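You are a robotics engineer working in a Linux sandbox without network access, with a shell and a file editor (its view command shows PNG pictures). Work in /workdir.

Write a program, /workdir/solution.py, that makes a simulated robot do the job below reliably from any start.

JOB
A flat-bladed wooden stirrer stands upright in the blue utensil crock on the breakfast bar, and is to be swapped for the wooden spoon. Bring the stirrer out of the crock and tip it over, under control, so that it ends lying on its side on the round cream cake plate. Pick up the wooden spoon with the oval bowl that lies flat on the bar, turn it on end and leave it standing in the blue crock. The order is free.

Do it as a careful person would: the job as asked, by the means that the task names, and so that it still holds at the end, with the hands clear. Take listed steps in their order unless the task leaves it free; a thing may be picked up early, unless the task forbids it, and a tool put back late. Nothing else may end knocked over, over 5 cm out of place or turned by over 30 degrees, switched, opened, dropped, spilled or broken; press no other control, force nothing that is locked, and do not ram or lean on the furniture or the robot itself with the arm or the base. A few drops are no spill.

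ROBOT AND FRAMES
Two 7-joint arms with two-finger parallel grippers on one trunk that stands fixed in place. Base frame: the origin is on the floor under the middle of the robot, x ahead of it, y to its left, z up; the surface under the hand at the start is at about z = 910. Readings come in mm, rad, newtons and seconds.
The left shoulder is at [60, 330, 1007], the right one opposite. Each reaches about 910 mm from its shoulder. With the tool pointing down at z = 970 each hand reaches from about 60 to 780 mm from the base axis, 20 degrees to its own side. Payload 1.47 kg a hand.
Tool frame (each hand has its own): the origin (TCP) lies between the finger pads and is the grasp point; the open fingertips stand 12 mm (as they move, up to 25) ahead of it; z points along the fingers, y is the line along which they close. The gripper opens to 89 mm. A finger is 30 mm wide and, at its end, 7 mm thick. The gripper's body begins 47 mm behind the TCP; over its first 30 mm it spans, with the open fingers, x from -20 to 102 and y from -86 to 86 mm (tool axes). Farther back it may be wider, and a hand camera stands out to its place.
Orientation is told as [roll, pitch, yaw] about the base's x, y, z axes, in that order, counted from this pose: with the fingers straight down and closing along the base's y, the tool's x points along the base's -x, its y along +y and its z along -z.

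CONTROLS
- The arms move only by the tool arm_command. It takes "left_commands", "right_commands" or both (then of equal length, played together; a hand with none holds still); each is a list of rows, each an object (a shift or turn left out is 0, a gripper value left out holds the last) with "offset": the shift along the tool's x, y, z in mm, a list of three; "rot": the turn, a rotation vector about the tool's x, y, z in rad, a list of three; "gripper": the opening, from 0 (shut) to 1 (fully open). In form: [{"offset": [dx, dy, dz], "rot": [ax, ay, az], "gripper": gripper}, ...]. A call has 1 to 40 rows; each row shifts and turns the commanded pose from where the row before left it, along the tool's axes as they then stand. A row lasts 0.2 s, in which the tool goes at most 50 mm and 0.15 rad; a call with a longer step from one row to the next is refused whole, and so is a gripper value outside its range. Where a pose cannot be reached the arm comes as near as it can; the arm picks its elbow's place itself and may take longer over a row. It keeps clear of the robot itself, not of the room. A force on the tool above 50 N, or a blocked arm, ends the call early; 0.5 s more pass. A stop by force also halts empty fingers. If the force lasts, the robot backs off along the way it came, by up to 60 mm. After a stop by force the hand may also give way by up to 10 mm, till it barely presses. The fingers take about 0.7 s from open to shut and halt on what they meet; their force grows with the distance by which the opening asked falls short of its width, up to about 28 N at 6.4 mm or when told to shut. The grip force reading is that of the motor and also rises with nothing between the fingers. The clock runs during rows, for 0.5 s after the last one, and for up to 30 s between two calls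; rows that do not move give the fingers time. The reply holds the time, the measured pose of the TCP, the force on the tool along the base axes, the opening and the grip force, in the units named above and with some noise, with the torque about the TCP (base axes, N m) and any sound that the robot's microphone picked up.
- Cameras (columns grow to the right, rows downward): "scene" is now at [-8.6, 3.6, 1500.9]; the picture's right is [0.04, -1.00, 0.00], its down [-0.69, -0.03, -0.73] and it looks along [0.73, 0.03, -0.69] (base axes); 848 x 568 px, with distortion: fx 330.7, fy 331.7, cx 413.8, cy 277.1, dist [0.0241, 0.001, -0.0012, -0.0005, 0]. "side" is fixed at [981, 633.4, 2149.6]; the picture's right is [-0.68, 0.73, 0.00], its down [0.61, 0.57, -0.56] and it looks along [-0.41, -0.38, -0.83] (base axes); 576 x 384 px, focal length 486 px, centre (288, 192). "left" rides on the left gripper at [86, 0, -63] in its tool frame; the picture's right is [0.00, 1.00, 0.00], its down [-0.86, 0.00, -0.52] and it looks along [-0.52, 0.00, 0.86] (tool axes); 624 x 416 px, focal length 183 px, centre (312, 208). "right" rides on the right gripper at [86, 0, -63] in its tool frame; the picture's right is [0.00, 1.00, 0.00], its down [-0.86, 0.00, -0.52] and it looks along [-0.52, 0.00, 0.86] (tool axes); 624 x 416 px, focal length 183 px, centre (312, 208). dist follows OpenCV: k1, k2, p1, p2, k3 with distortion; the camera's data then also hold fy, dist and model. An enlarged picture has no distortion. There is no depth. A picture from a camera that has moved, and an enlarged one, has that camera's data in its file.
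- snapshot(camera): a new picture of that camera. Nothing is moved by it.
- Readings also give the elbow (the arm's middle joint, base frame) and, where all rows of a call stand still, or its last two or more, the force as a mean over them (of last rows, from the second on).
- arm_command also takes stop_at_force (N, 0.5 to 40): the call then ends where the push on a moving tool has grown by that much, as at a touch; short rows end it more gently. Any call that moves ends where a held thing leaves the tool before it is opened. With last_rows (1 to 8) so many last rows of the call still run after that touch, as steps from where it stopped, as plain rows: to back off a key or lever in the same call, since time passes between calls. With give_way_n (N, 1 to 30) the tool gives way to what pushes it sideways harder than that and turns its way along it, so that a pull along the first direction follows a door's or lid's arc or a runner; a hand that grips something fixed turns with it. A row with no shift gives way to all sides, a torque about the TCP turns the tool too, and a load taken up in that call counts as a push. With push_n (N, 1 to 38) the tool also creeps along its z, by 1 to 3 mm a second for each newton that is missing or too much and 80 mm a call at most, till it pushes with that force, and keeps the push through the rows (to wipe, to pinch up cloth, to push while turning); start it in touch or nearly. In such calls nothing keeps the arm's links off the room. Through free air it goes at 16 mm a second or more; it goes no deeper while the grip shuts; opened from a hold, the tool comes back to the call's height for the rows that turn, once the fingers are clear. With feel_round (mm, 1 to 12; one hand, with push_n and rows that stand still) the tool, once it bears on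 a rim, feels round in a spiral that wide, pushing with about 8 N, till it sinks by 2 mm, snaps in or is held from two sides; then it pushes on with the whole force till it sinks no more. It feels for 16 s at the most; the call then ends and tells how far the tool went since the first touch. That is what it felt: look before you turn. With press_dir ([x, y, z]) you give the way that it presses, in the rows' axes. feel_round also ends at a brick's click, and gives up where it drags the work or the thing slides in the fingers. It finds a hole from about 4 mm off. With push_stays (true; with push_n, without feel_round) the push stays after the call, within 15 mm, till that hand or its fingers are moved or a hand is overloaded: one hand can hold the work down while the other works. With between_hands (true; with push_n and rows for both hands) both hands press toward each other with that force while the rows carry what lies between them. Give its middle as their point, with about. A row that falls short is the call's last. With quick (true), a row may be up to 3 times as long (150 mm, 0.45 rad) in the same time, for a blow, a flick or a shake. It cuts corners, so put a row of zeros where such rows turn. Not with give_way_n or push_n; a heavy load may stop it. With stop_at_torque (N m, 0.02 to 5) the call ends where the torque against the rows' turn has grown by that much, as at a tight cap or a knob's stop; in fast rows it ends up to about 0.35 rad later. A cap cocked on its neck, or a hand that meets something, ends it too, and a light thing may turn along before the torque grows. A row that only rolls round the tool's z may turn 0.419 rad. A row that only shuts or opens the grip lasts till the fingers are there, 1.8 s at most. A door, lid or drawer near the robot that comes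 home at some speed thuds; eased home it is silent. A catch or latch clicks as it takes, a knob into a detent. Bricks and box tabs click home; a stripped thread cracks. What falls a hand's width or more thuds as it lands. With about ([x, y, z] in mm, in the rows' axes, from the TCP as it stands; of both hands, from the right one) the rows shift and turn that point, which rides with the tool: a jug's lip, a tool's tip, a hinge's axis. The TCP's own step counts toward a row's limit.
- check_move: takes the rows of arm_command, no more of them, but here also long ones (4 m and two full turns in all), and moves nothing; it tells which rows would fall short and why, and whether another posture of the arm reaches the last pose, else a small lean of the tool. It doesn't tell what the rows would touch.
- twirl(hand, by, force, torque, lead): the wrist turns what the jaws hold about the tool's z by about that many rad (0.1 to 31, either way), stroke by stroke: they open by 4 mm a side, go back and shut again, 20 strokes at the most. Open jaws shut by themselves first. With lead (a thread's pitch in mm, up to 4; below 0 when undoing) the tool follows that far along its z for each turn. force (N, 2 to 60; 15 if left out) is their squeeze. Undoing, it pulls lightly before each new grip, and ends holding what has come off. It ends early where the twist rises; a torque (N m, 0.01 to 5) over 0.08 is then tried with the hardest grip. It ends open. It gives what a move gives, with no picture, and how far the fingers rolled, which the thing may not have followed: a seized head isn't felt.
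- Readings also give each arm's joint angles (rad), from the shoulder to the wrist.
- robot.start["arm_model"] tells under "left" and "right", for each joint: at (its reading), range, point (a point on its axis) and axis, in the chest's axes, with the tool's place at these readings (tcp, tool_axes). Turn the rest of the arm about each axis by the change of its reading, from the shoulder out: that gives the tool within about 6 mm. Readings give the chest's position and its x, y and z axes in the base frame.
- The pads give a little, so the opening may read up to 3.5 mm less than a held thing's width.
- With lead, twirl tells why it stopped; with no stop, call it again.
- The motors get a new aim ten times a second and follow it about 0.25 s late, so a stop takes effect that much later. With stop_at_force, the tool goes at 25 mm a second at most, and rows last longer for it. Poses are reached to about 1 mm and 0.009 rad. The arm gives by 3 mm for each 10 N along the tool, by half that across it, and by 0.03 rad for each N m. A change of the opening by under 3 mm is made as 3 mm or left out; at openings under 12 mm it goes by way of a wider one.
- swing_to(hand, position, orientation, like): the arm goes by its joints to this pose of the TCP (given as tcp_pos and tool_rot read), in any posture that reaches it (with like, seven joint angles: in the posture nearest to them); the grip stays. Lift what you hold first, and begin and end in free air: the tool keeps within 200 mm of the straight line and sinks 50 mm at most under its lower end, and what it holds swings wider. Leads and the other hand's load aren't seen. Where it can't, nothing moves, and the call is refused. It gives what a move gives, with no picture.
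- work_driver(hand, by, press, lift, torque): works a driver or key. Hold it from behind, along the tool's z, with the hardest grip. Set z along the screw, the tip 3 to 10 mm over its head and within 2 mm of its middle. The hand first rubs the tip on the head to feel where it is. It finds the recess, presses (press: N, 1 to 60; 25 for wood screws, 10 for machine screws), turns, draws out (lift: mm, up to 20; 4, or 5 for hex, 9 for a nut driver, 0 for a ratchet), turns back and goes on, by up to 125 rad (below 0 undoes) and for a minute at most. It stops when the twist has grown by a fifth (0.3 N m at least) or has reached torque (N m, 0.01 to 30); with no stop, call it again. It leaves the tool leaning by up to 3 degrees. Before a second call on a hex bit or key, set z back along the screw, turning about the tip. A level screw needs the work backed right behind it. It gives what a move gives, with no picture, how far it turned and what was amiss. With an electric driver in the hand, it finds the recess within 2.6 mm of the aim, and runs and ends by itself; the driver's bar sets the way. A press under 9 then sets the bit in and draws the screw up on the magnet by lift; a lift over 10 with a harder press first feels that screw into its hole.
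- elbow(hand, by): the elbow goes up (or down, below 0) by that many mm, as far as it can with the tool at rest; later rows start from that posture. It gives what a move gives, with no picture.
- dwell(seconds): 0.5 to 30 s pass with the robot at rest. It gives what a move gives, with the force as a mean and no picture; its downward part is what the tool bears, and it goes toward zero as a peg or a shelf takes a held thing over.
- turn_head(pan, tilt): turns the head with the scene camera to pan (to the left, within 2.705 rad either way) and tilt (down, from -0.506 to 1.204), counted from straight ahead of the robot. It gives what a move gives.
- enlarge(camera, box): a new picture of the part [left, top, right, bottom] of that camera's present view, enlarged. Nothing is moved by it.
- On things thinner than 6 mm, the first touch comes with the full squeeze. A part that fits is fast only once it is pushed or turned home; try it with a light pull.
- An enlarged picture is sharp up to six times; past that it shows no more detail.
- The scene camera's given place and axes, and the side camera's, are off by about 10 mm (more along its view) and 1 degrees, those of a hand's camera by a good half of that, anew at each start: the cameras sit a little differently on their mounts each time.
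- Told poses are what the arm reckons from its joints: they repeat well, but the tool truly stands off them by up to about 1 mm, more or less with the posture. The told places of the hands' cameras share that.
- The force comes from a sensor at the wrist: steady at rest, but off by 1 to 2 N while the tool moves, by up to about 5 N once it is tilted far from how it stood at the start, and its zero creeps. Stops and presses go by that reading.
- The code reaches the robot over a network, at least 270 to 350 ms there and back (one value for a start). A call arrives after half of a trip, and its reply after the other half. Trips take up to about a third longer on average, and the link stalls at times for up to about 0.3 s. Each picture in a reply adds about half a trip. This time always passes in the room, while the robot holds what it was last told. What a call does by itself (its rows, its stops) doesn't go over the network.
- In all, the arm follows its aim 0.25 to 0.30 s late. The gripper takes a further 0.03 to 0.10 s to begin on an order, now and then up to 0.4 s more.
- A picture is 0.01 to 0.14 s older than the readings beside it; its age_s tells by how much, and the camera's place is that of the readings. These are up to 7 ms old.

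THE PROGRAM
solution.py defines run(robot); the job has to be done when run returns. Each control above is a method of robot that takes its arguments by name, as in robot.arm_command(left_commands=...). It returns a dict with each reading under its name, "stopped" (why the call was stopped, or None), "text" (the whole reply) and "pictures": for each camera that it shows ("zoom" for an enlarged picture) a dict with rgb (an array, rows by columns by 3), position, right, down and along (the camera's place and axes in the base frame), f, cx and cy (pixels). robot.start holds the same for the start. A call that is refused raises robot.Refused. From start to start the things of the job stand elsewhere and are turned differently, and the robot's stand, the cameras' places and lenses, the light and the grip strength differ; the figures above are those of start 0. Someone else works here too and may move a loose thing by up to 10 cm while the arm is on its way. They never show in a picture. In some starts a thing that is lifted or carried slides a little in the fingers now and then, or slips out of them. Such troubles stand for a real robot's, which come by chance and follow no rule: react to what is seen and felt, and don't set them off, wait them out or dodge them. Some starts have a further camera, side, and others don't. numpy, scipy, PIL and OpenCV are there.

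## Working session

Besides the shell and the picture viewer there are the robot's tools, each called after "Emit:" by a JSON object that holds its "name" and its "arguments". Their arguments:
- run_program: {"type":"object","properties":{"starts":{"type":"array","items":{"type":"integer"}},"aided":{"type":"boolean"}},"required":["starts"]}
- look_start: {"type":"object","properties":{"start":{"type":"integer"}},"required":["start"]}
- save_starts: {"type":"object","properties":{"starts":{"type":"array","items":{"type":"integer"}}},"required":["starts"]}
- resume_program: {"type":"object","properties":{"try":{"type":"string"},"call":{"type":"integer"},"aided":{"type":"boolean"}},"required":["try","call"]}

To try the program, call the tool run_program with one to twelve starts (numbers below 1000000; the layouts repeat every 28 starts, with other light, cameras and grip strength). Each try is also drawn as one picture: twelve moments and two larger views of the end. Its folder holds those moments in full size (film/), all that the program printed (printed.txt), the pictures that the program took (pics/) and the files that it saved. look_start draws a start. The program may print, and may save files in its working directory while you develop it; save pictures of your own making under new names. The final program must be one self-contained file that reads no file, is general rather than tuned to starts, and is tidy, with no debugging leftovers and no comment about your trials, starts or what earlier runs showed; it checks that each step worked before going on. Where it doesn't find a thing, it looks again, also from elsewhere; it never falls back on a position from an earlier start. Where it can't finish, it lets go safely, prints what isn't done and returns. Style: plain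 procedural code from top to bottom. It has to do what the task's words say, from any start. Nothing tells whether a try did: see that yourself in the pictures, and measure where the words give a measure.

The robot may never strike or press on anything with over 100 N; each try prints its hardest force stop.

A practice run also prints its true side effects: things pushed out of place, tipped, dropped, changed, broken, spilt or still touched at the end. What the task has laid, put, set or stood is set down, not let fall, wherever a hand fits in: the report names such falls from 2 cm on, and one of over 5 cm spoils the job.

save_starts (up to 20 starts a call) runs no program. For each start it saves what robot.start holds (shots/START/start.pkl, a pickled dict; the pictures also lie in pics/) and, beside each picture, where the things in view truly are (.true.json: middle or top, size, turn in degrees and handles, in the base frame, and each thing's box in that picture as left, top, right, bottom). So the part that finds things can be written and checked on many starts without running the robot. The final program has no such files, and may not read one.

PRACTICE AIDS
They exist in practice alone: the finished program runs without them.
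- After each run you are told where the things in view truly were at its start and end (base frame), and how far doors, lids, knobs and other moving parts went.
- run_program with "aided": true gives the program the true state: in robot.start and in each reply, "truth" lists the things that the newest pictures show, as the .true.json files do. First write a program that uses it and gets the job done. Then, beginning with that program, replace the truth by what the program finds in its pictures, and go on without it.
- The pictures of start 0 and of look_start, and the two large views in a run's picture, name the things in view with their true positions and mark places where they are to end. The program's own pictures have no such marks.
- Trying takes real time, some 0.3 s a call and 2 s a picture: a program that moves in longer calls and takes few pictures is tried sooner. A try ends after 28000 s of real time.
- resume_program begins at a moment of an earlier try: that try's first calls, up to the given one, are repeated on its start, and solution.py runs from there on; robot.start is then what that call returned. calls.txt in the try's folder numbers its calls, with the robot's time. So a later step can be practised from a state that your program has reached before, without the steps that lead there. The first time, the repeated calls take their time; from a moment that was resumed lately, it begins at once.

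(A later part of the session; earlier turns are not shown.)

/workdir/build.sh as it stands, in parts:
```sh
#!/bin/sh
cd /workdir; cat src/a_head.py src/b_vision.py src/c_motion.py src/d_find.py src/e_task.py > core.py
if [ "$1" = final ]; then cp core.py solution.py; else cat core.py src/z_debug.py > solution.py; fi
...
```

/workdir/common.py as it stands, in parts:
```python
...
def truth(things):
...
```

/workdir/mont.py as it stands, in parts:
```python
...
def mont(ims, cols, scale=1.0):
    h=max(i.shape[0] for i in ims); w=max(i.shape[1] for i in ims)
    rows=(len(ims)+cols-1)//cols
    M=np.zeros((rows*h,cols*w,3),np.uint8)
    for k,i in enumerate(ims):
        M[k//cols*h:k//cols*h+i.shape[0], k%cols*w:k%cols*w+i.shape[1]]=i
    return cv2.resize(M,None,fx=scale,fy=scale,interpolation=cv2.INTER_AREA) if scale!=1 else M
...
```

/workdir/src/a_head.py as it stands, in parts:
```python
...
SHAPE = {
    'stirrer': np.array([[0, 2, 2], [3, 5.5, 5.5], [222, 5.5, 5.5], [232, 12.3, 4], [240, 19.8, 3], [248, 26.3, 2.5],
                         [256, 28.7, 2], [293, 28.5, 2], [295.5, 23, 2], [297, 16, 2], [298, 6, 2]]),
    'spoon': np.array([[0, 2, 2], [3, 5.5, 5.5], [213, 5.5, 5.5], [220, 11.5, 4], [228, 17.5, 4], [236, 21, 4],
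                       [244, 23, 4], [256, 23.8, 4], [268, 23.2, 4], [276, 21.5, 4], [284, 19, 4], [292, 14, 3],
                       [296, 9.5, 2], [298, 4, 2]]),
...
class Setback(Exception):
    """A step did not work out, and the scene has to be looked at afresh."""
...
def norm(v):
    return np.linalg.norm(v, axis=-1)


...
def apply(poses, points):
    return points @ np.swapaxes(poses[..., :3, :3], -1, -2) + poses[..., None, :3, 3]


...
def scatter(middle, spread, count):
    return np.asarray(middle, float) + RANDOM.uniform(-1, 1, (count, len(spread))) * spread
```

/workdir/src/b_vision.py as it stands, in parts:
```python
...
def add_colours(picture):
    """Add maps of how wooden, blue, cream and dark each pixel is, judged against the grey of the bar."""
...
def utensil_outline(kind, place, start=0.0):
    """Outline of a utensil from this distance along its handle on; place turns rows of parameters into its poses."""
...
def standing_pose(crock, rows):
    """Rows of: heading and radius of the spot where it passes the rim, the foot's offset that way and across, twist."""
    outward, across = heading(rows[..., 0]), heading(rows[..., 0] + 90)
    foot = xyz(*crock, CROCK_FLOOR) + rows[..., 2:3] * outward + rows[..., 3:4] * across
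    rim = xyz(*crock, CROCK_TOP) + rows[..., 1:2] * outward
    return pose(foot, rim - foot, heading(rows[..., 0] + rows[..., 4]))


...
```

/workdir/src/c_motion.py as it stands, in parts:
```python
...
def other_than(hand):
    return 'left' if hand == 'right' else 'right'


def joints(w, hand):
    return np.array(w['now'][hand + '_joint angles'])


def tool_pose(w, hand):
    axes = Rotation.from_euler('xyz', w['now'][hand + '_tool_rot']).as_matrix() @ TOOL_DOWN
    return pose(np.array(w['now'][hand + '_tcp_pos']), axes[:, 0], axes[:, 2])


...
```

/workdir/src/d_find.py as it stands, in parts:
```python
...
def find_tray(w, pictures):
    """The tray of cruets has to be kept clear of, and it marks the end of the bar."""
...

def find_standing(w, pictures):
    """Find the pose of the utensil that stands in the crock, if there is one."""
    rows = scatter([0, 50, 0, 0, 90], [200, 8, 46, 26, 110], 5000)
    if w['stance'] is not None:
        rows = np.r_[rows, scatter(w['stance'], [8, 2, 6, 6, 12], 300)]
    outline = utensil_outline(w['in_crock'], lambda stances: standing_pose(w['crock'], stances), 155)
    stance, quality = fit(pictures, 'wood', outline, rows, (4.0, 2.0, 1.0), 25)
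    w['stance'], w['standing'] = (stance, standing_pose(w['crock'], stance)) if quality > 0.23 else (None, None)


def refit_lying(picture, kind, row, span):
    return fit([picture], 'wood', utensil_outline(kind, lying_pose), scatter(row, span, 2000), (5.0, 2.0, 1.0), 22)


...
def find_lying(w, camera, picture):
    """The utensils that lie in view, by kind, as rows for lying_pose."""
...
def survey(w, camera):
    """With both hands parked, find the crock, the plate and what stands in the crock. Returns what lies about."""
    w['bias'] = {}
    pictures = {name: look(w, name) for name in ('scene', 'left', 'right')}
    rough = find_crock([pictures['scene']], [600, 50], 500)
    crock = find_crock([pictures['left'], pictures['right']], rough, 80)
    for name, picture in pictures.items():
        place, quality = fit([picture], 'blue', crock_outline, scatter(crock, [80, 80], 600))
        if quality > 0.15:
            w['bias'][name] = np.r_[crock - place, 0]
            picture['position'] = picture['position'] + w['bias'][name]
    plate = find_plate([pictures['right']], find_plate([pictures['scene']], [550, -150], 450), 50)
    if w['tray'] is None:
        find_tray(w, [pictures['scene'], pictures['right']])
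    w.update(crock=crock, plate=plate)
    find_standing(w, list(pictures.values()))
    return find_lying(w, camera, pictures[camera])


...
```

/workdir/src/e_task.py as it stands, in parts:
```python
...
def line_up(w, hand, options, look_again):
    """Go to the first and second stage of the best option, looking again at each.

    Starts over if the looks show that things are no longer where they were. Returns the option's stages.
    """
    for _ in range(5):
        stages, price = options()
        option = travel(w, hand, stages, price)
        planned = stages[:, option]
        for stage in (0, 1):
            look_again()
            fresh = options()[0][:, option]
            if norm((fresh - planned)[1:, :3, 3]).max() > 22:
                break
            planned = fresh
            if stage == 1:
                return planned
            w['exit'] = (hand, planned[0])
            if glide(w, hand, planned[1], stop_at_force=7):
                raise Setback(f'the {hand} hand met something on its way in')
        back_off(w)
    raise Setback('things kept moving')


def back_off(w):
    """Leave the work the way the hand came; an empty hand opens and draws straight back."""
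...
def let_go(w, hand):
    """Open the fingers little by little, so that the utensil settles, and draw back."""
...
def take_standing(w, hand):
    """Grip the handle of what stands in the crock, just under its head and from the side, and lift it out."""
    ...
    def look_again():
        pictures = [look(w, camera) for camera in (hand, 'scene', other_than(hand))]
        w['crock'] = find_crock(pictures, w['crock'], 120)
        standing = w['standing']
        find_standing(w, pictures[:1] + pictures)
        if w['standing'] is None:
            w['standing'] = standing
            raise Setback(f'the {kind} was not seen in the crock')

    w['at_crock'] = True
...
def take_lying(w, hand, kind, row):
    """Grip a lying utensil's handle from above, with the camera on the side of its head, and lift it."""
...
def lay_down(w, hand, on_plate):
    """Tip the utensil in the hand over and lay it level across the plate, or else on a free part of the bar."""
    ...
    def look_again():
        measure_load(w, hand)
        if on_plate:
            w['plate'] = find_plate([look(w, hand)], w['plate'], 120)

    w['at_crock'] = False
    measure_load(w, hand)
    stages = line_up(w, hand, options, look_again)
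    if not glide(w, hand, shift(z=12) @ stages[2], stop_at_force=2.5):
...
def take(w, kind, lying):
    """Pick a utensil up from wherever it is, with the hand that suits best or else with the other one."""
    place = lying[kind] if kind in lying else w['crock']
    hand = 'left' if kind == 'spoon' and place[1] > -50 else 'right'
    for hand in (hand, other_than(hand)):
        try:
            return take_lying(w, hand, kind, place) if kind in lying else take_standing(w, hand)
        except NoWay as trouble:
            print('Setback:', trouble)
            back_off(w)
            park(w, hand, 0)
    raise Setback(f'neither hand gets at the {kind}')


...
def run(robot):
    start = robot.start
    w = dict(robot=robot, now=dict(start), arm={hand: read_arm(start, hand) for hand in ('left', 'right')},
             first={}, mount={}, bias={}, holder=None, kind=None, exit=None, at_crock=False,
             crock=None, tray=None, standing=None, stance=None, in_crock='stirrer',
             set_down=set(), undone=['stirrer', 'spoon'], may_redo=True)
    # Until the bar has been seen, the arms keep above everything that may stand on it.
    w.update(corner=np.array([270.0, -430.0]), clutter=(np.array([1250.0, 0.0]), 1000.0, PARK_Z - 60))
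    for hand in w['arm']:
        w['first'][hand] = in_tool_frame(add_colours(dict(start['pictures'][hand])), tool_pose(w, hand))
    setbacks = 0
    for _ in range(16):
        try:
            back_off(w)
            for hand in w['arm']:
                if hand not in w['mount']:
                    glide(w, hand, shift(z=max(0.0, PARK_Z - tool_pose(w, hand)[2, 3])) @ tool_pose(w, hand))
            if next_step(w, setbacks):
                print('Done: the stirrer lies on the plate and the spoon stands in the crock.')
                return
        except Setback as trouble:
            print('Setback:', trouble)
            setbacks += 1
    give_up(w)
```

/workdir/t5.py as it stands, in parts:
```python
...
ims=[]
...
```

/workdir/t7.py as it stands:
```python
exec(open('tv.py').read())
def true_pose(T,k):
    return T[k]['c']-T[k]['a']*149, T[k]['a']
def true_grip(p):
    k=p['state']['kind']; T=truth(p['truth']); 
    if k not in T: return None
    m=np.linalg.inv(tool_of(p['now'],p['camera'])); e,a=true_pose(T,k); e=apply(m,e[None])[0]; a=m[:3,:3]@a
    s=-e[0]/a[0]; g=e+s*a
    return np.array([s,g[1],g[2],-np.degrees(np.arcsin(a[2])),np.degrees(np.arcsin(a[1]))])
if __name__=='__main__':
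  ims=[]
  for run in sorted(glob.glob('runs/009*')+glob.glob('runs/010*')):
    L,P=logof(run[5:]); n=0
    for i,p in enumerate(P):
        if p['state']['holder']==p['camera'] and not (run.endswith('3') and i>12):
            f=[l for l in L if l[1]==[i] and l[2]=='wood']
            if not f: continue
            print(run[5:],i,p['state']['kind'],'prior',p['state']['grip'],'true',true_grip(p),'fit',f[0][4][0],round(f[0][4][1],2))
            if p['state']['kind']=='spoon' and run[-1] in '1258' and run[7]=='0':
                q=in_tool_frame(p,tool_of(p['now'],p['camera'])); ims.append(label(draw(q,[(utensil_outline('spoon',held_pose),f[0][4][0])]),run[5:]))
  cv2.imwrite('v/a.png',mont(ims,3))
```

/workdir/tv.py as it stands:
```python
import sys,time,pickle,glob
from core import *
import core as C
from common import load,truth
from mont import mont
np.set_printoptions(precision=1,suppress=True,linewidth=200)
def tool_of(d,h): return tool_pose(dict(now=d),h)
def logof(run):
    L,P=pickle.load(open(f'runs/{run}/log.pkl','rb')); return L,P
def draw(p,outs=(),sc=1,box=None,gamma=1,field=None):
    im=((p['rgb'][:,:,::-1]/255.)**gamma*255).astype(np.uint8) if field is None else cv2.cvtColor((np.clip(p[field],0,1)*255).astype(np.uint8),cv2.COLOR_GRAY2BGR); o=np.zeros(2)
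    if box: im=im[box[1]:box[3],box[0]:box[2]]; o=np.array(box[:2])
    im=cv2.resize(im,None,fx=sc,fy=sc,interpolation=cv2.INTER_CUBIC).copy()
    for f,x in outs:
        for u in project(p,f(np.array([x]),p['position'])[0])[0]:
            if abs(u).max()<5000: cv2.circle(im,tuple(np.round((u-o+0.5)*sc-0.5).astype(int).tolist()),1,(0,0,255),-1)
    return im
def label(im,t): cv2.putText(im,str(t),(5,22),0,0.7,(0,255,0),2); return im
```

```bash
cd /workdir && python - <<'EOF'
def sub(path, old, new):
    s=open(path).read(); assert s.count(old)==1,(path,old,s.count(old)); open(path,'w').write(s.replace(old,new))
E='src/e_task.py'; D='src/d_find.py'
sub(E,"""    if on_plate:
        w['set_down'].add(w['kind'])
    let_go(w, hand)
""","""    if on_plate:
        w['set_down'].add('stirrer')
    if 'spoon' not in w['set_down']:
        w['in_crock'] = None
    let_go(w, hand)
""")
sub(E,"""    place = lying[kind] if kind in lying else w['crock']
    hand = 'left' if kind == 'spoon' and place[1] > -50 else 'right'
    for hand in (hand, other_than(hand)):
        try:
            return take_lying(w, hand, kind, place) if kind in lying else take_standing(w, hand)
""","""    for hand in (w['hand_for'][kind], other_than(w['hand_for'][kind])):
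        try:
            return take_lying(w, hand, kind, lying[kind]) if kind in lying else take_standing(w, hand)
""")
sub(E,"""        back_off(w)
        lay_down(w, w['holder'], on_plate=False)


""","""        if w['kind'] == 'spoon':
            w['hand_for']['spoon'] = other_than(w['holder'])
        back_off(w)
        lay_down(w, w['holder'], on_plate=False)


""")
sub(E,"set_down=set(), undone=['stirrer', 'spoon'], may_redo=True)","hand_for=dict(stirrer='right', spoon='left'), set_down=set(), undone=['stirrer', 'spoon'], may_redo=True)")
sub(D,"""def find_standing(w, pictures):
    \"\"\"Find the pose of the utensil that stands in the crock, if there is one.\"\"\"
""","""def find_standing(w, pictures):
    \"\"\"The pose of the utensil that may stand in the crock, or None.\"\"\"
    if w['in_crock'] is None:
        return None
""")
sub(D,"""    w['stance'], w['standing'] = (stance, standing_pose(w['crock'], stance)) if quality > 0.23 else (None, None)
""","""    if quality < 0.23:
        return None
    w['stance'] = stance
    return standing_pose(w['crock'], stance)
""")
sub(D,"    find_standing(w, list(pictures.values()))\n","    w['standing'] = find_standing(w, list(pictures.values()))\n")
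sub(E,"""        standing = w['standing']
        find_standing(w, pictures[:1] + pictures)
        if w['standing'] is None:
            w['standing'] = standing
            raise Setback(f'the {kind} was not seen in the crock')
""","""        standing = find_standing(w, pictures[:1] + pictures)
        if standing is None:
            raise Setback(f'the {kind} was not seen in the crock')
        w['standing'] = standing
""")
s=open('src/c_motion.py').read(); open('src/c_motion.py','w').write(s.rstrip('\n')+'\n\n\n')
EOF
cat > src/z_debug.py <<'EOF'


import pickle as _pk, time as _tm
_run = run
def _wrap(name):
    f = globals()[name]
    def g(*a, **k):
        t = _tm.process_time()
        if name in ('take_standing','take_lying','lay_down','stand_in_crock','look_round'): print('>>', name, a[1:], k, a[0]['now']['time'])
        r = f(*a, **k)
        dt = round(_tm.process_time() - t, 1)
        if name == 'fit':
            print('   fit', a[1], a[2].__qualname__.split('.')[0], [p.get('id') for p in a[0]], np.round(r[0], 1), round(float(r[1]), 2), dt)
            _LOG.append(('fit', [p.get('id') for p in a[0]], a[1], a[2].__qualname__.split('.')[0], r))
        if name == 'look':
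            r['id'] = len(_PICS); w = a[0]
            _PICS.append(dict({x: r[x] for x in r if x not in ('wood','blue','cream','dark','light')}, camera=a[1], zoom=len(a) > 2, now={x: y for x, y in w['now'].items() if x != 'pictures'}, state={x: w.get(x) for x in ('crock','plate','corner','standing','grip','kind','holder','clutter','in_crock','tray','stance')}, truth=list(_TRUTH.values())))
            _PICS[-1]['position'] = r['position'].copy()
        if name == 'glide': print('   glide', a[1], np.round(tool_pose(a[0], a[1])[:3, 3], 1), 'goal', np.round(a[2][:3, 3], 1), r, a[0]['now'][a[1] + '_force'], a[0]['now'][a[1] + '_opening'], 't', a[0]['now']['time'])
        if name == 'travel': print('   travel', a[1], r, 'price', round(a[3][r], 2), np.round(joints(a[0], a[1]), 2), 'tcp', np.round(a[2][0, r, :3, 3]), 'z', np.round(a[2][0, r, :3, 2], 2), dt, 't', a[0]['now']['time'])
        if name == 'find_route': print('   route', None if r is None else len(r), dt)
        if name == 'find_lying': print('   lying', r)
        if name == 'close_on': print('   gripped', a[3])
        return r
    globals()[name] = g
_LOG, _PICS, _TRUTH = [], [], {}
for _n in 'fit look glide travel find_route find_lying take_standing take_lying lay_down stand_in_crock look_round close_on'.split(): _wrap(_n)
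class _Robot:
    def __init__(s, r): s.r = r; s.start = r.start; s.Refused = r.Refused; s.n = 0
    def __getattr__(s, n):
        def f(**k):
            out = getattr(s.r, n)(**k); s.n += 1
            for t in out.get('truth') or []:
                old = _TRUTH.get(t['name']); _TRUTH[t['name']] = t
                if 'centre' in t and (old is None or 'centre' not in old or norm(np.subtract(old['centre'], t['centre'])) > 1.5): print('      TRUE', s.n, t['name'], t['centre'], t.get('yaw'), t.get('tilt'), t.get('foot_top_z'))
            if out.get('stopped') or 'sound' in out['text'].lower() or 'thud' in out['text']: print('   NOTE', s.n, out.get('stopped'), [l for l in out['text'].split('\n') if 'sound' in l.lower() or 'thud' in l])
            return out
        return f
def run(robot):
    np.set_printoptions(suppress=True, precision=2, linewidth=200)
    try: _run(_Robot(robot))
    finally:
        _pk.dump((_LOG, _PICS), open('log.pkl', 'wb'))
        print('.\n' * 1500)
EOF
./build.sh; cat > t13.py <<'EOF'
# survey-level perception on logged pictures
exec(open('t7.py').read().split("if __name__")[0])
np.set_printoptions(precision=2)
def fake_zoom(p,box):
    box=np.array(box); sc=3; im=cv2.resize(p['rgb'][box[1]:box[3],box[0]:box[2]],None,fx=sc,fy=sc,interpolation=cv2.INTER_CUBIC)
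    q={k:p[k] for k in ('position','right','down','along')}; q.update(rgb=im,f=p['f']*sc,cx=(p['cx']-box[0]+.5)*sc-.5,cy=(p['cy']-box[1]+.5)*sc-.5)
    if 'dist' in p: q.update(dist=p['dist'],fy=p['fy']*sc)
    return add_colours(q)
F0=C.fit; got=[]
def ff(*a,**kw): r=F0(*a,**kw); got.append(r); return r
C.fit=ff
for run in sorted(glob.glob(sys.argv[1]))[int(sys.argv[2])::2]:
    L,P=logof(run[5:]); n=0
    for j,l in enumerate(L):
        if l[2]=='wood' and len(l[1])==3:
            n+=1
            if n>4: continue
            ps=[add_colours(dict(P[i])) for i in l[1]]; T={}
            for p in P[:l[1][-1]+1]: T.update(truth(p['truth'] or []))
            crock=[x for x in L[:j] if x[2]=='blue' and len(x[1])>1][-1][4][0]
            for p in ps:
                pl,q=F0([p],'blue',crock_outline,scatter(crock,[80,80],600))
                if q>0.15: p['position']=p['position']+np.r_[crock-pl,0]
            k=[k for k in ('stirrer','spoon') if k in T and T[k]['c'][2]>1000]
            w=dict(crock=crock,plate=T['plate'],stance=None,in_crock=k[0] if k else 'stirrer'); got.clear()
            find_tray(w,[ps[0],ps[2]]); o=f"{run[5:]} tray {np.round(w['tray']-T.get('shift',0)-[750,-265])} {got[-1][1]:.2f}"
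            w['standing']=find_standing(w,ps); o+=f" stand {k} {got[-1][1]:.2f}"
            if k and w['standing'] is not None:
                m=w['standing']; e,a=true_pose(T,k[0]); err=apply(m,np.array([[200.,0,0]]))[0]-(e+200*a); o+=f" err {norm(err[:2]):.0f} {np.degrees(np.arccos(min(1,m[:3,0]@a))):.0f}"
            print(o)
            for p in ps:
                C.look=lambda w,c,box:fake_zoom(p,box); got.clear()
                ly=find_lying(w,p['camera'],p); o=''
                for kk in SHAPE:
                    if kk in ly: o+=f" {kk} {norm(ly[kk][:2]-T[kk]['c'][:2]):.0f} {(ly[kk][3]-T[kk]['yaw']+180)%360-180:.0f}"
                    elif kk not in k: o+=f" NO-{kk}"
                print('     ',p['camera'],o,np.array([g[1] for g in got]),flush=True)
EOF
export OMP_NUM_THREADS=1; python t13.py 'runs/0[01][09]_*' 0 > o1.txt & python t13.py 'runs/0[01][09]_*' 1 > o2.txt; wait; cat o1.txt o2.txt
```

```text
1023 solution.py
009_start0 tray [-1. -7.] 0.25 stand ['stirrer'] 0.58 err 3 1
      scene  spoon 17 -0 [0.73 0.48]
      left  spoon 7 0 [0.8  0.49]
      right  spoon 6 -4 [0.51 0.33]
009_start0 tray [-2. -8.] 0.23 stand [] 0.13
      scene  stirrer 19 2 spoon 17 -0 [0.73 0.33 0.49 0.45 0.37 0.29]
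      left  stirrer 5 1 spoon 7 0 [0.8  0.4  0.49 0.45 0.43 0.32]
      right  stirrer 3 -0 NO-spoon [0.49 0.19 0.32 0.45 0.39 0.32 0.33 0.22 0.22]
009_start0 tray [-2. -8.] 0.24 stand ['spoon'] 0.53 err 4 2
      scene  stirrer 19 2 [0.45 0.37]
      left  stirrer 5 2 [0.44 0.44]
      right  stirrer 2 -0 [0.46 0.39]
010_start1 tray [-10.   3.] 0.29 stand ['stirrer'] 0.42 err 7 1
      scene  spoon 11 -1 [0.68 0.43]
      left  NO-spoon [0.56 0.32 0.3  0.19]
      right  spoon 12 -2 [0.6  0.42]
010_start1 tray [-11.   3.] 0.29 stand [] 0.11
      scene  stirrer 6 3 spoon 11 1 [0.67 0.43 0.42 0.45 0.44 0.39]
      left  stirrer 838 -141 NO-spoon [0.54 0.34 0.31 0.39 0.31 0.29 0.31 0.21 0.18]
      right  stirrer 2 1 spoon 10 -2 [0.68 0.45 0.44 0.43 0.38 0.33]
010_start1 tray [-0.  0.] 0.30 stand [] 0.10
      scene  stirrer 7 1 spoon 10 0 [0.67 0.46 0.44 0.46 0.43 0.38]
      left  stirrer 5 0 spoon 5 -1 [0.59 0.33 0.33 0.4  0.36 0.3 ]
      right  stirrer 5 -0 spoon 7 -2 [0.65 0.44 0.42 0.44 0.34 0.31]
010_start1 tray [-10.  -0.] 0.27 stand ['spoon'] 0.49 err 1 2
      scene  stirrer 8 3 [0.45 0.44]
      left  stirrer 5 1 [0.39 0.34]
      right  stirrer 7 1 [0.45 0.36]
010_start3 tray [-6. -5.] 0.24 stand ['stirrer'] 0.64 err 7 1
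      scene  spoon 15 1 [0.66 0.4 ]
      left  spoon 2 1 [0.62 0.35]
      right  spoon 19 4 [0.67 0.4 ]
010_start5 tray [5. 2.] 0.26 stand ['stirrer'] 0.41 err 2 1
      scene  spoon 20 -2 [0.71 0.43]
      left  spoon 5 -0 [0.72 0.42]
      right  spoon 15 0 [0.7  0.45]
010_start5 tray [5. 2.] 0.26 stand [] 0.06
      scene  stirrer 3 1 spoon 21 -2 [0.73 0.33 0.44 0.44 0.34 0.25]
      left  NO-stirrer spoon 6 -0 [0.72 0.34 0.41 0.34 0.26 0.23 0.23 0.12 0.15]
      right  stirrer 4 0 spoon 13 0 [0.7  0.32 0.45 0.45 0.41 0.31]
010_start5 tray [2. 3.] 0.24 stand [] 0.07
      scene  stirrer 4 1 spoon 21 -2 [0.72 0.35 0.44 0.43 0.34 0.24]
      left  NO-stirrer spoon 7 -0 [0.6  0.29 0.37 0.38 0.3  0.23 0.26 0.21 0.18]
      right  stirrer 3 1 spoon 14 1 [0.72 0.33 0.48 0.44 0.4  0.31]
010_start5 tray [ 5. -2.] 0.26 stand [] 0.07
      scene  NO-stirrer spoon 23 -2 [0.7  0.3  0.42 0.46 0.33 0.24 0.19]
      left  NO-stirrer spoon 5 -0 [0.71 0.36 0.42 0.37 0.3  0.25 0.19]
      right  stirrer 9 1 spoon 2 0 [0.68 0.29 0.43 0.49 0.42 0.32]
010_start7 tray [ 4. -1.] 0.31 stand ['stirrer'] 0.57 err 3 1
      scene  spoon 18 3 [0.69 0.46]
      left  spoon 5 0 [0.57 0.34]
      right  spoon 16 1 [0.48 0.34]
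010_start7 tray [4. 1.] 0.31 stand [] 0.13
      scene  stirrer 17 0 spoon 20 6 [0.7  0.51 0.45 0.38 0.36 0.31]
      left  stirrer 708 18 NO-spoon [0.57 0.38 0.35 0.32 0.31 0.25 0.26 0.11 0.14]
      right  stirrer 6 1 spoon 9 -1 [0.66 0.43 0.4  0.41 0.39 0.28]
010_start7 tray [5. 2.] 0.30 stand [] 0.16
      scene  stirrer 16 0 spoon 21 5 [0.68 0.48 0.45 0.36 0.35 0.28]
      left  stirrer 707 18 NO-spoon [0.56 0.38 0.35 0.37 0.31 0.3  0.29 0.15 0.16]
      right  stirrer 713 17 NO-spoon [0.6  0.41 0.36 0.27 0.23 0.23 0.2  0.15 0.14]
010_start7 tray [ 2. -1.] 0.30 stand [] 0.12
      scene  stirrer 18 1 spoon 16 2 [0.69 0.5  0.44 0.39 0.37 0.31]
      left  stirrer 707 19 NO-spoon [0.57 0.4  0.34 0.32 0.22 0.2  0.3  0.22 0.25]
      right  stirrer 6 0 spoon 8 -1 [0.67 0.43 0.38 0.41 0.41 0.3 ]
009_start9 tray [-3.  1.] 0.27 stand ['stirrer'] 0.40 err 7 2
      scene  spoon 20 -1 [0.6  0.41]
      left  NO-spoon [0.56 0.3  0.31 0.23]
      right  NO-spoon [0.44 0.31 0.24 0.17]
009_start9 tray [1. 3.] 0.31 stand ['stirrer'] 0.47 err 7 1
      scene  spoon 18 -1 [0.58 0.4 ]
      left  NO-spoon [0.56 0.32 0.25 0.13]
      right  spoon 7 1 [0.67 0.48]
009_start9 tray [1. 2.] 0.31 stand [] 0.09
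      scene  stirrer 4 0 spoon 18 -1 [0.58 0.32 0.4  0.45 0.41 0.34]
      left  stirrer 13 2 NO-spoon [0.57 0.29 0.32 0.4  0.41 0.35 0.25 0.15 0.15]
      right  NO-stirrer spoon 6 1 [0.69 0.38 0.5  0.33 0.3  0.25 0.4  0.24 0.26]
009_start9 tray [1. 2.] 0.31 stand ['spoon'] 0.42 err 5 1
      scene  stirrer 3 -1 [0.44 0.4 ]
      left  NO-stirrer [0.22 0.22 0.2  0.16]
      right  NO-stirrer [0.33 0.3  0.35 0.22]
010_start2 tray [-7. -1.] 0.25 stand ['stirrer'] 0.40 err 4 2
      scene  spoon 5 0 [0.66 0.41]
      left  spoon 5 -0 [0.67 0.37]
      right  NO-spoon [0.47 0.3  0.31 0.18]
010_start2 tray [-8. -1.] 0.23 stand [] 0.20
      scene  stirrer 16 4 spoon 6 -0 [0.68 0.28 0.43 0.43 0.41 0.32]
      left  NO-stirrer spoon 4 -0 [0.67 0.33 0.37 0.35 0.32 0.27 0.33 0.19 0.23]
      right  stirrer 10 -1 NO-spoon [0.47 0.17 0.3  0.4  0.35 0.27 0.31 0.19 0.18]
010_start2 tray [-8. -1.] 0.23 stand ['spoon'] 0.48 err 5 1
      scene  stirrer 16 4 [0.43 0.41]
      left  NO-stirrer [0.36 0.32 0.33 0.22]
      right  stirrer 7 -0 [0.4  0.35]
010_start2 tray [-8.  2.] 0.23 stand ['spoon'] 0.54 err 5 1
      scene  stirrer 17 1 [0.41 0.39]
      left  NO-stirrer [0.37 0.3  0.33 0.19]
      right  NO-stirrer [0.32 0.27 0.33 0.22]
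010_start4 tray [-2. -3.] 0.23 stand ['stirrer'] 0.61 err 4 2
      scene  spoon 6 -2 [0.75 0.46]
      left  spoon 6 -1 [0.64 0.38]
      right  spoon 6 -0 [0.57 0.37]
010_start4 tray [-1. -2.] 0.24 stand [] 0.17
      scene  stirrer 15 0 spoon 5 -2 [0.74 0.45 0.46 0.47 0.41 0.33]
      left  NO-stirrer spoon 6 -1 [0.64 0.36 0.38 0.45 0.31 0.27 0.29 0.21 0.18]
      right  stirrer 5 0 spoon 7 -0 [0.62 0.31 0.39 0.46 0.41 0.32]
010_start4 tray [0. 2.] 0.28 stand [] 0.17
      scene  stirrer 14 0 spoon 4 -2 [0.74 0.46 0.45 0.46 0.41 0.32]
      left  NO-stirrer spoon 7 -0 [0.64 0.34 0.38 0.42 0.29 0.24 0.25 0.16 0.15]
      right  stirrer 6 1 spoon 7 -0 [0.59 0.3  0.38 0.41 0.35 0.32]
010_start4 tray [-0.  1.] 0.25 stand [] 0.11
      scene  stirrer 16 -0 spoon 9 -3 [0.72 0.44 0.44 0.47 0.4  0.33]
      left  NO-stirrer spoon 6 -1 [0.65 0.37 0.37 0.45 0.31 0.25 0.3  0.15 0.17]
      right  stirrer 4 0 spoon 5 -0 [0.53 0.28 0.34 0.45 0.41 0.32]
010_start6 tray [ 4. -3.] 0.29 stand ['stirrer'] 0.61 err 3 1
      scene  spoon 3 5 [0.68 0.42]
      left  spoon 6 1 [0.67 0.38]
      right  NO-spoon [0.39 0.28 0.23 0.15]
010_start6 tray [ 4. -3.] 0.28 stand [] 0.09
      scene  NO-stirrer spoon 4 4 [0.68 0.42 0.42 0.41 0.31 0.27 0.21 0.2  0.17]
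      left  NO-stirrer spoon 2 -0 [0.67 0.32 0.38 0.3  0.2  0.19 0.29 0.29 0.27]
      right  stirrer 667 -125 NO-spoon [0.64 0.36 0.35 0.32 0.28 0.24 0.22 0.14 0.16]
010_start6 tray [3. 2.] 0.25 stand [] 0.16
      scene  NO-stirrer spoon 3 4 [0.67 0.42 0.43 0.42 0.3  0.27 0.2  0.1  0.11]
      left  stirrer 53 -180 spoon 1 -0 [0.66 0.36 0.39 0.33 0.35 0.29]
      right  NO-stirrer spoon 9 -1 [0.6  0.33 0.33 0.27 0.24 0.19 0.2 ]
010_start6 tray [ 5. -2.] 0.26 stand [] 0.10
      scene  stirrer 665 -122 NO-spoon [0.68 0.42 0.41 0.42 0.31 0.3  0.21 0.11 0.1 ]
      left  NO-stirrer spoon 7 1 [0.65 0.34 0.37 0.32 0.32 0.28 0.27 0.18 0.24]
      right  NO-stirrer spoon 5 -1 [0.64 0.35 0.35 0.34 0.28 0.24 0.24 0.26 0.26]
010_start8 tray [-7. -0.] 0.28 stand ['stirrer'] 0.61 err 5 1
      scene  spoon 21 2 [0.77 0.52]
      left  spoon 6 0 [0.66 0.42]
      right  NO-spoon [0.59 0.33 0.26 0.17]
010_start8 tray [-8. -1.] 0.29 stand [] 0.16
      scene  stirrer 18 4 spoon 20 3 [0.77 0.49 0.52 0.46 0.43 0.38]
      left  stirrer 15 0 spoon 6 0 [0.66 0.38 0.42 0.44 0.39 0.35]
      right  NO-stirrer NO-spoon [0.59 0.3  0.31 0.38 0.3  0.25 0.22 0.11 0.12]
010_start8 tray [-6. -6.] 0.27 stand [] 0.15
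      scene  stirrer 20 3 spoon 21 3 [0.76 0.53 0.54 0.45 0.41 0.37]
      left  stirrer 5 -0 spoon 6 0 [0.66 0.4  0.4  0.44 0.39 0.33]
      right  NO-stirrer spoon 9 -2 [0.61 0.31 0.35 0.27 0.14 0.16 0.26 0.2  0.16]
010_start8 tray [-9. -1.] 0.27 stand [] 0.14
      scene  stirrer 15 3 spoon 16 3 [0.78 0.48 0.51 0.49 0.44 0.42]
      left  stirrer 15 1 spoon 8 0 [0.7  0.39 0.44 0.43 0.41 0.36]
      right  NO-stirrer NO-spoon [0.49 0.28 0.28 0.38 0.31 0.27 0.33 0.2  0.2 ]
```

```bash
cd /workdir && cat > t14.py <<'EOF'
exec(open('t7.py').read().split("if __name__")[0])
np.set_printoptions(precision=2)
Z=[]
for run in sorted(glob.glob('runs/009*')+glob.glob('runs/010*')):
    L,P=logof(run[5:]); seen={}
    T={}
    for j,l in enumerate(L):
        if l[2]=='wood' and len(l[1])==1 and j+2<len(L) and L[j+1][1]==L[j+2][1]!=l[1] and len(L[j+1][1])==1 and L[j+1][2]=='wood' and len(l[4][0])==5 and l[4][0][2]>900:
            p=P[L[j+1][1][0]]
            for q in P[:L[j+1][1][0]+1]: T.update(truth(q['truth'] or []))
            for k in SHAPE:
                if k in T and norm(T[k]['c'][:2]-l[4][0][:2])<50 and seen.get((k,p['camera']),0)<2:
                    seen[k,p['camera']]=seen.get((k,p['camera']),0)+1; Z.append((run[5:],k,add_colours(dict(p)),l[4][0]))
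if __name__=='__main__':
  S0=SHAPE['spoon'].copy(); ims=[]
  for run,k,p,row in Z[int(sys.argv[1])::2]:
    o=[]; 
    r1,q=refit_lying(p,'stirrer',row,[35,35,25,8,2]); o.append(q)
    for th in (4,6,8):
        SHAPE['spoon'][:]=S0; SHAPE['spoon'][3:,2]=np.maximum(S0[3:,1]/23.8*th,np.minimum(S0[3:,2],th))
        r,q=refit_lying(p,'spoon',row,[35,35,25,8,2]); o.append(q)
    print(run,k,p['camera'],p['rgb'].shape[:2],np.array(o),r,flush=True)
    if run[-1] in '67' : ims+=[draw(p,[(utensil_outline('spoon',lying_pose),r)]),draw(p,field='wood')]
  if sys.argv[1]=='0': cv2.imwrite('v/a.png',mont(ims[:12],4,0.8))
EOF
export OMP_NUM_THREADS=1; python t14.py 0 > o1.txt & python t14.py 1 > o2.txt; wait; sort -k2,3 o1.txt o2.txt
```

```text
009_start9 spoon left (416, 624) [0.45 0.6  0.6  0.6 ] [ 475.93  194.9   924.45 -156.51    1.97]
010_start1 spoon left (416, 624) [0.57 0.55 0.56 0.57] [724.39 423.51 924.96 -52.76   1.99]
010_start4 spoon left (416, 624) [0.59 0.7  0.7  0.7 ] [600.31 483.2  934.57 -96.02   1.99]
010_start4 spoon left (416, 624) [0.63 0.68 0.68 0.69] [598.73 485.4  930.34 -96.25   1.99]
010_start5 spoon left (416, 624) [0.47 0.66 0.66 0.66] [ 476.33  452.75  926.24 -118.11    1.98]
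010_start6 spoon left (416, 624) [0.58 0.69 0.69 0.7 ] [641.77 315.13 921.51 -45.57   1.98]
010_start6 spoon left (416, 624) [0.6  0.68 0.68 0.69] [642.26 314.14 920.57 -45.49   1.99]
010_start7 spoon left (416, 624) [0.59 0.59 0.59 0.6 ] [590.11 315.28 927.3  -52.88   2.  ]
010_start7 spoon left (416, 624) [0.59 0.61 0.61 0.61] [589.96 312.65 927.98 -52.78   2.  ]
010_start8 spoon left (416, 624) [0.54 0.68 0.68 0.68] [656.39 492.24 920.85 103.07   1.98]
010_start4 spoon right (416, 624) [0.5  0.65 0.65 0.65] [603.86 464.13 933.9  -96.15   1.47]
010_start4 spoon right (416, 624) [0.53 0.65 0.65 0.66] [601.62 460.01 933.93 -96.13   1.39]
010_start6 spoon right (416, 624) [0.63 0.61 0.62 0.63] [637.33 305.19 934.66 -46.02   2.  ]
010_start6 spoon right (416, 624) [0.63 0.61 0.62 0.65] [634.57 296.87 935.5  -45.92   2.  ]
010_start7 spoon right (416, 624) [0.62 0.61 0.62 0.64] [590.84 300.55 931.69 -53.44   2.  ]
010_start7 spoon right (416, 624) [0.63 0.6  0.62 0.65] [589.01 298.12 933.   -53.46   2.  ]
010_start8 spoon right (416, 624) [0.48 0.53 0.53 0.53] [660.38 520.59 900.41 103.47   1.99]
009_start0 spoon scene (572, 848) [0.53 0.75 0.74 0.73] [526.25 382.03 922.63 196.47  -1.24]
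010_start1 spoon scene (572, 848) [0.63 0.61 0.62 0.68] [721.91 424.31 924.96 -53.64   1.99]
010_start2 spoon scene (572, 848) [0.49 0.75 0.75 0.75] [ 503.88  318.89  921.85 -149.04    1.33]
010_start4 spoon scene (572, 848) [0.65 0.71 0.72 0.75] [588.2  469.17 939.01 -98.22   2.  ]
010_start4 spoon scene (572, 848) [0.65 0.71 0.73 0.75] [594.75 472.   931.78 -97.97   1.99]
010_start5 spoon scene (572, 848) [0.51 0.71 0.72 0.72] [ 464.69  439.71  947.52 -119.44    1.52]
010_start5 spoon scene (572, 848) [0.57 0.76 0.77 0.77] [ 466.76  442.26  944.13 -119.42    1.57]
010_start6 spoon scene (572, 848) [0.64 0.59 0.62 0.67] [614.98 304.77 941.84 -40.69  -1.99]
010_start6 spoon scene (572, 848) [0.65 0.6  0.62 0.66] [631.52 316.42 924.06 -45.53   1.82]
010_start7 spoon scene (572, 848) [0.67 0.6  0.62 0.66] [579.07 309.59 939.44 -51.99   1.92]
010_start7 spoon scene (572, 848) [0.68 0.61 0.64 0.68] [579.45 307.64 937.8  -51.57   1.66]
010_start8 spoon scene (572, 848) [0.61 0.65 0.63 0.62] [651.13 502.09 921.13 106.34   1.99]
010_start8 spoon scene (572, 848) [0.62 0.67 0.65 0.64] [649.48 501.84 925.53 106.15   1.98]
009_start0 stirrer left (416, 624) [0. 0. 0. 0.] [ 384.28 -285.39  964.24   51.8     1.75]
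009_start9 stirrer left (416, 624) [0. 0. 0. 0.] [ 429.79 -357.34  934.54   68.85   -0.45]
009_start9 stirrer left (416, 624) [0.5  0.36 0.36 0.36] [ 424.73 -362.22  948.28   71.61    0.15]
010_start1 stirrer left (416, 624) [0. 0. 0. 0.] [ 396.75 -334.68  933.17   83.85    1.29]
010_start1 stirrer left (416, 624) [0.51 0.36 0.36 0.36] [ 417.53 -329.03  946.55   91.72   -1.76]
010_start2 stirrer left (416, 624) [0. 0. 0. 0.] [ 465.64 -361.64  965.2    66.59    3.9 ]
010_start5 stirrer left (416, 624) [0. 0. 0. 0.] [ 385.64 -271.65  947.28   54.05   -0.02]
010_start8 stirrer left (416, 624) [0. 0. 0. 0.] [ 459.9  -328.66  922.75   86.39    3.98]
009_start0 stirrer scene (572, 848) [0.49 0.39 0.39 0.39] [ 432.79 -285.    941.96   46.58   -1.03]
009_start0 stirrer scene (572, 848) [0.5  0.4  0.4  0.39] [ 433.25 -284.67  942.21   46.12   -1.53]
009_start9 stirrer scene (572, 848) [0.58 0.41 0.41 0.42] [ 399.93 -377.64  953.32   70.58    2.  ]
010_start2 stirrer scene (572, 848) [0.57 0.39 0.38 0.38] [ 486.59 -343.25  927.01   73.46    0.09]
010_start2 stirrer scene (572, 848) [0.58 0.39 0.4  0.4 ] [ 482.04 -344.63  931.34   74.48    1.25]
010_start5 stirrer scene (572, 848) [0.56 0.35 0.36 0.36] [ 438.62 -312.78  940.91   63.81    1.93]
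010_start5 stirrer scene (572, 848) [0.56 0.36 0.36 0.38] [ 434.26 -309.62  947.43   61.69    1.98]
010_start8 stirrer scene (572, 848) [0.57 0.46 0.46 0.46] [ 464.08 -341.87  950.38   93.12    0.2 ]
010_start8 stirrer scene (572, 848) [0.57 0.46 0.46 0.46] [ 464.58 -342.36  950.2    92.77    0.04]
```

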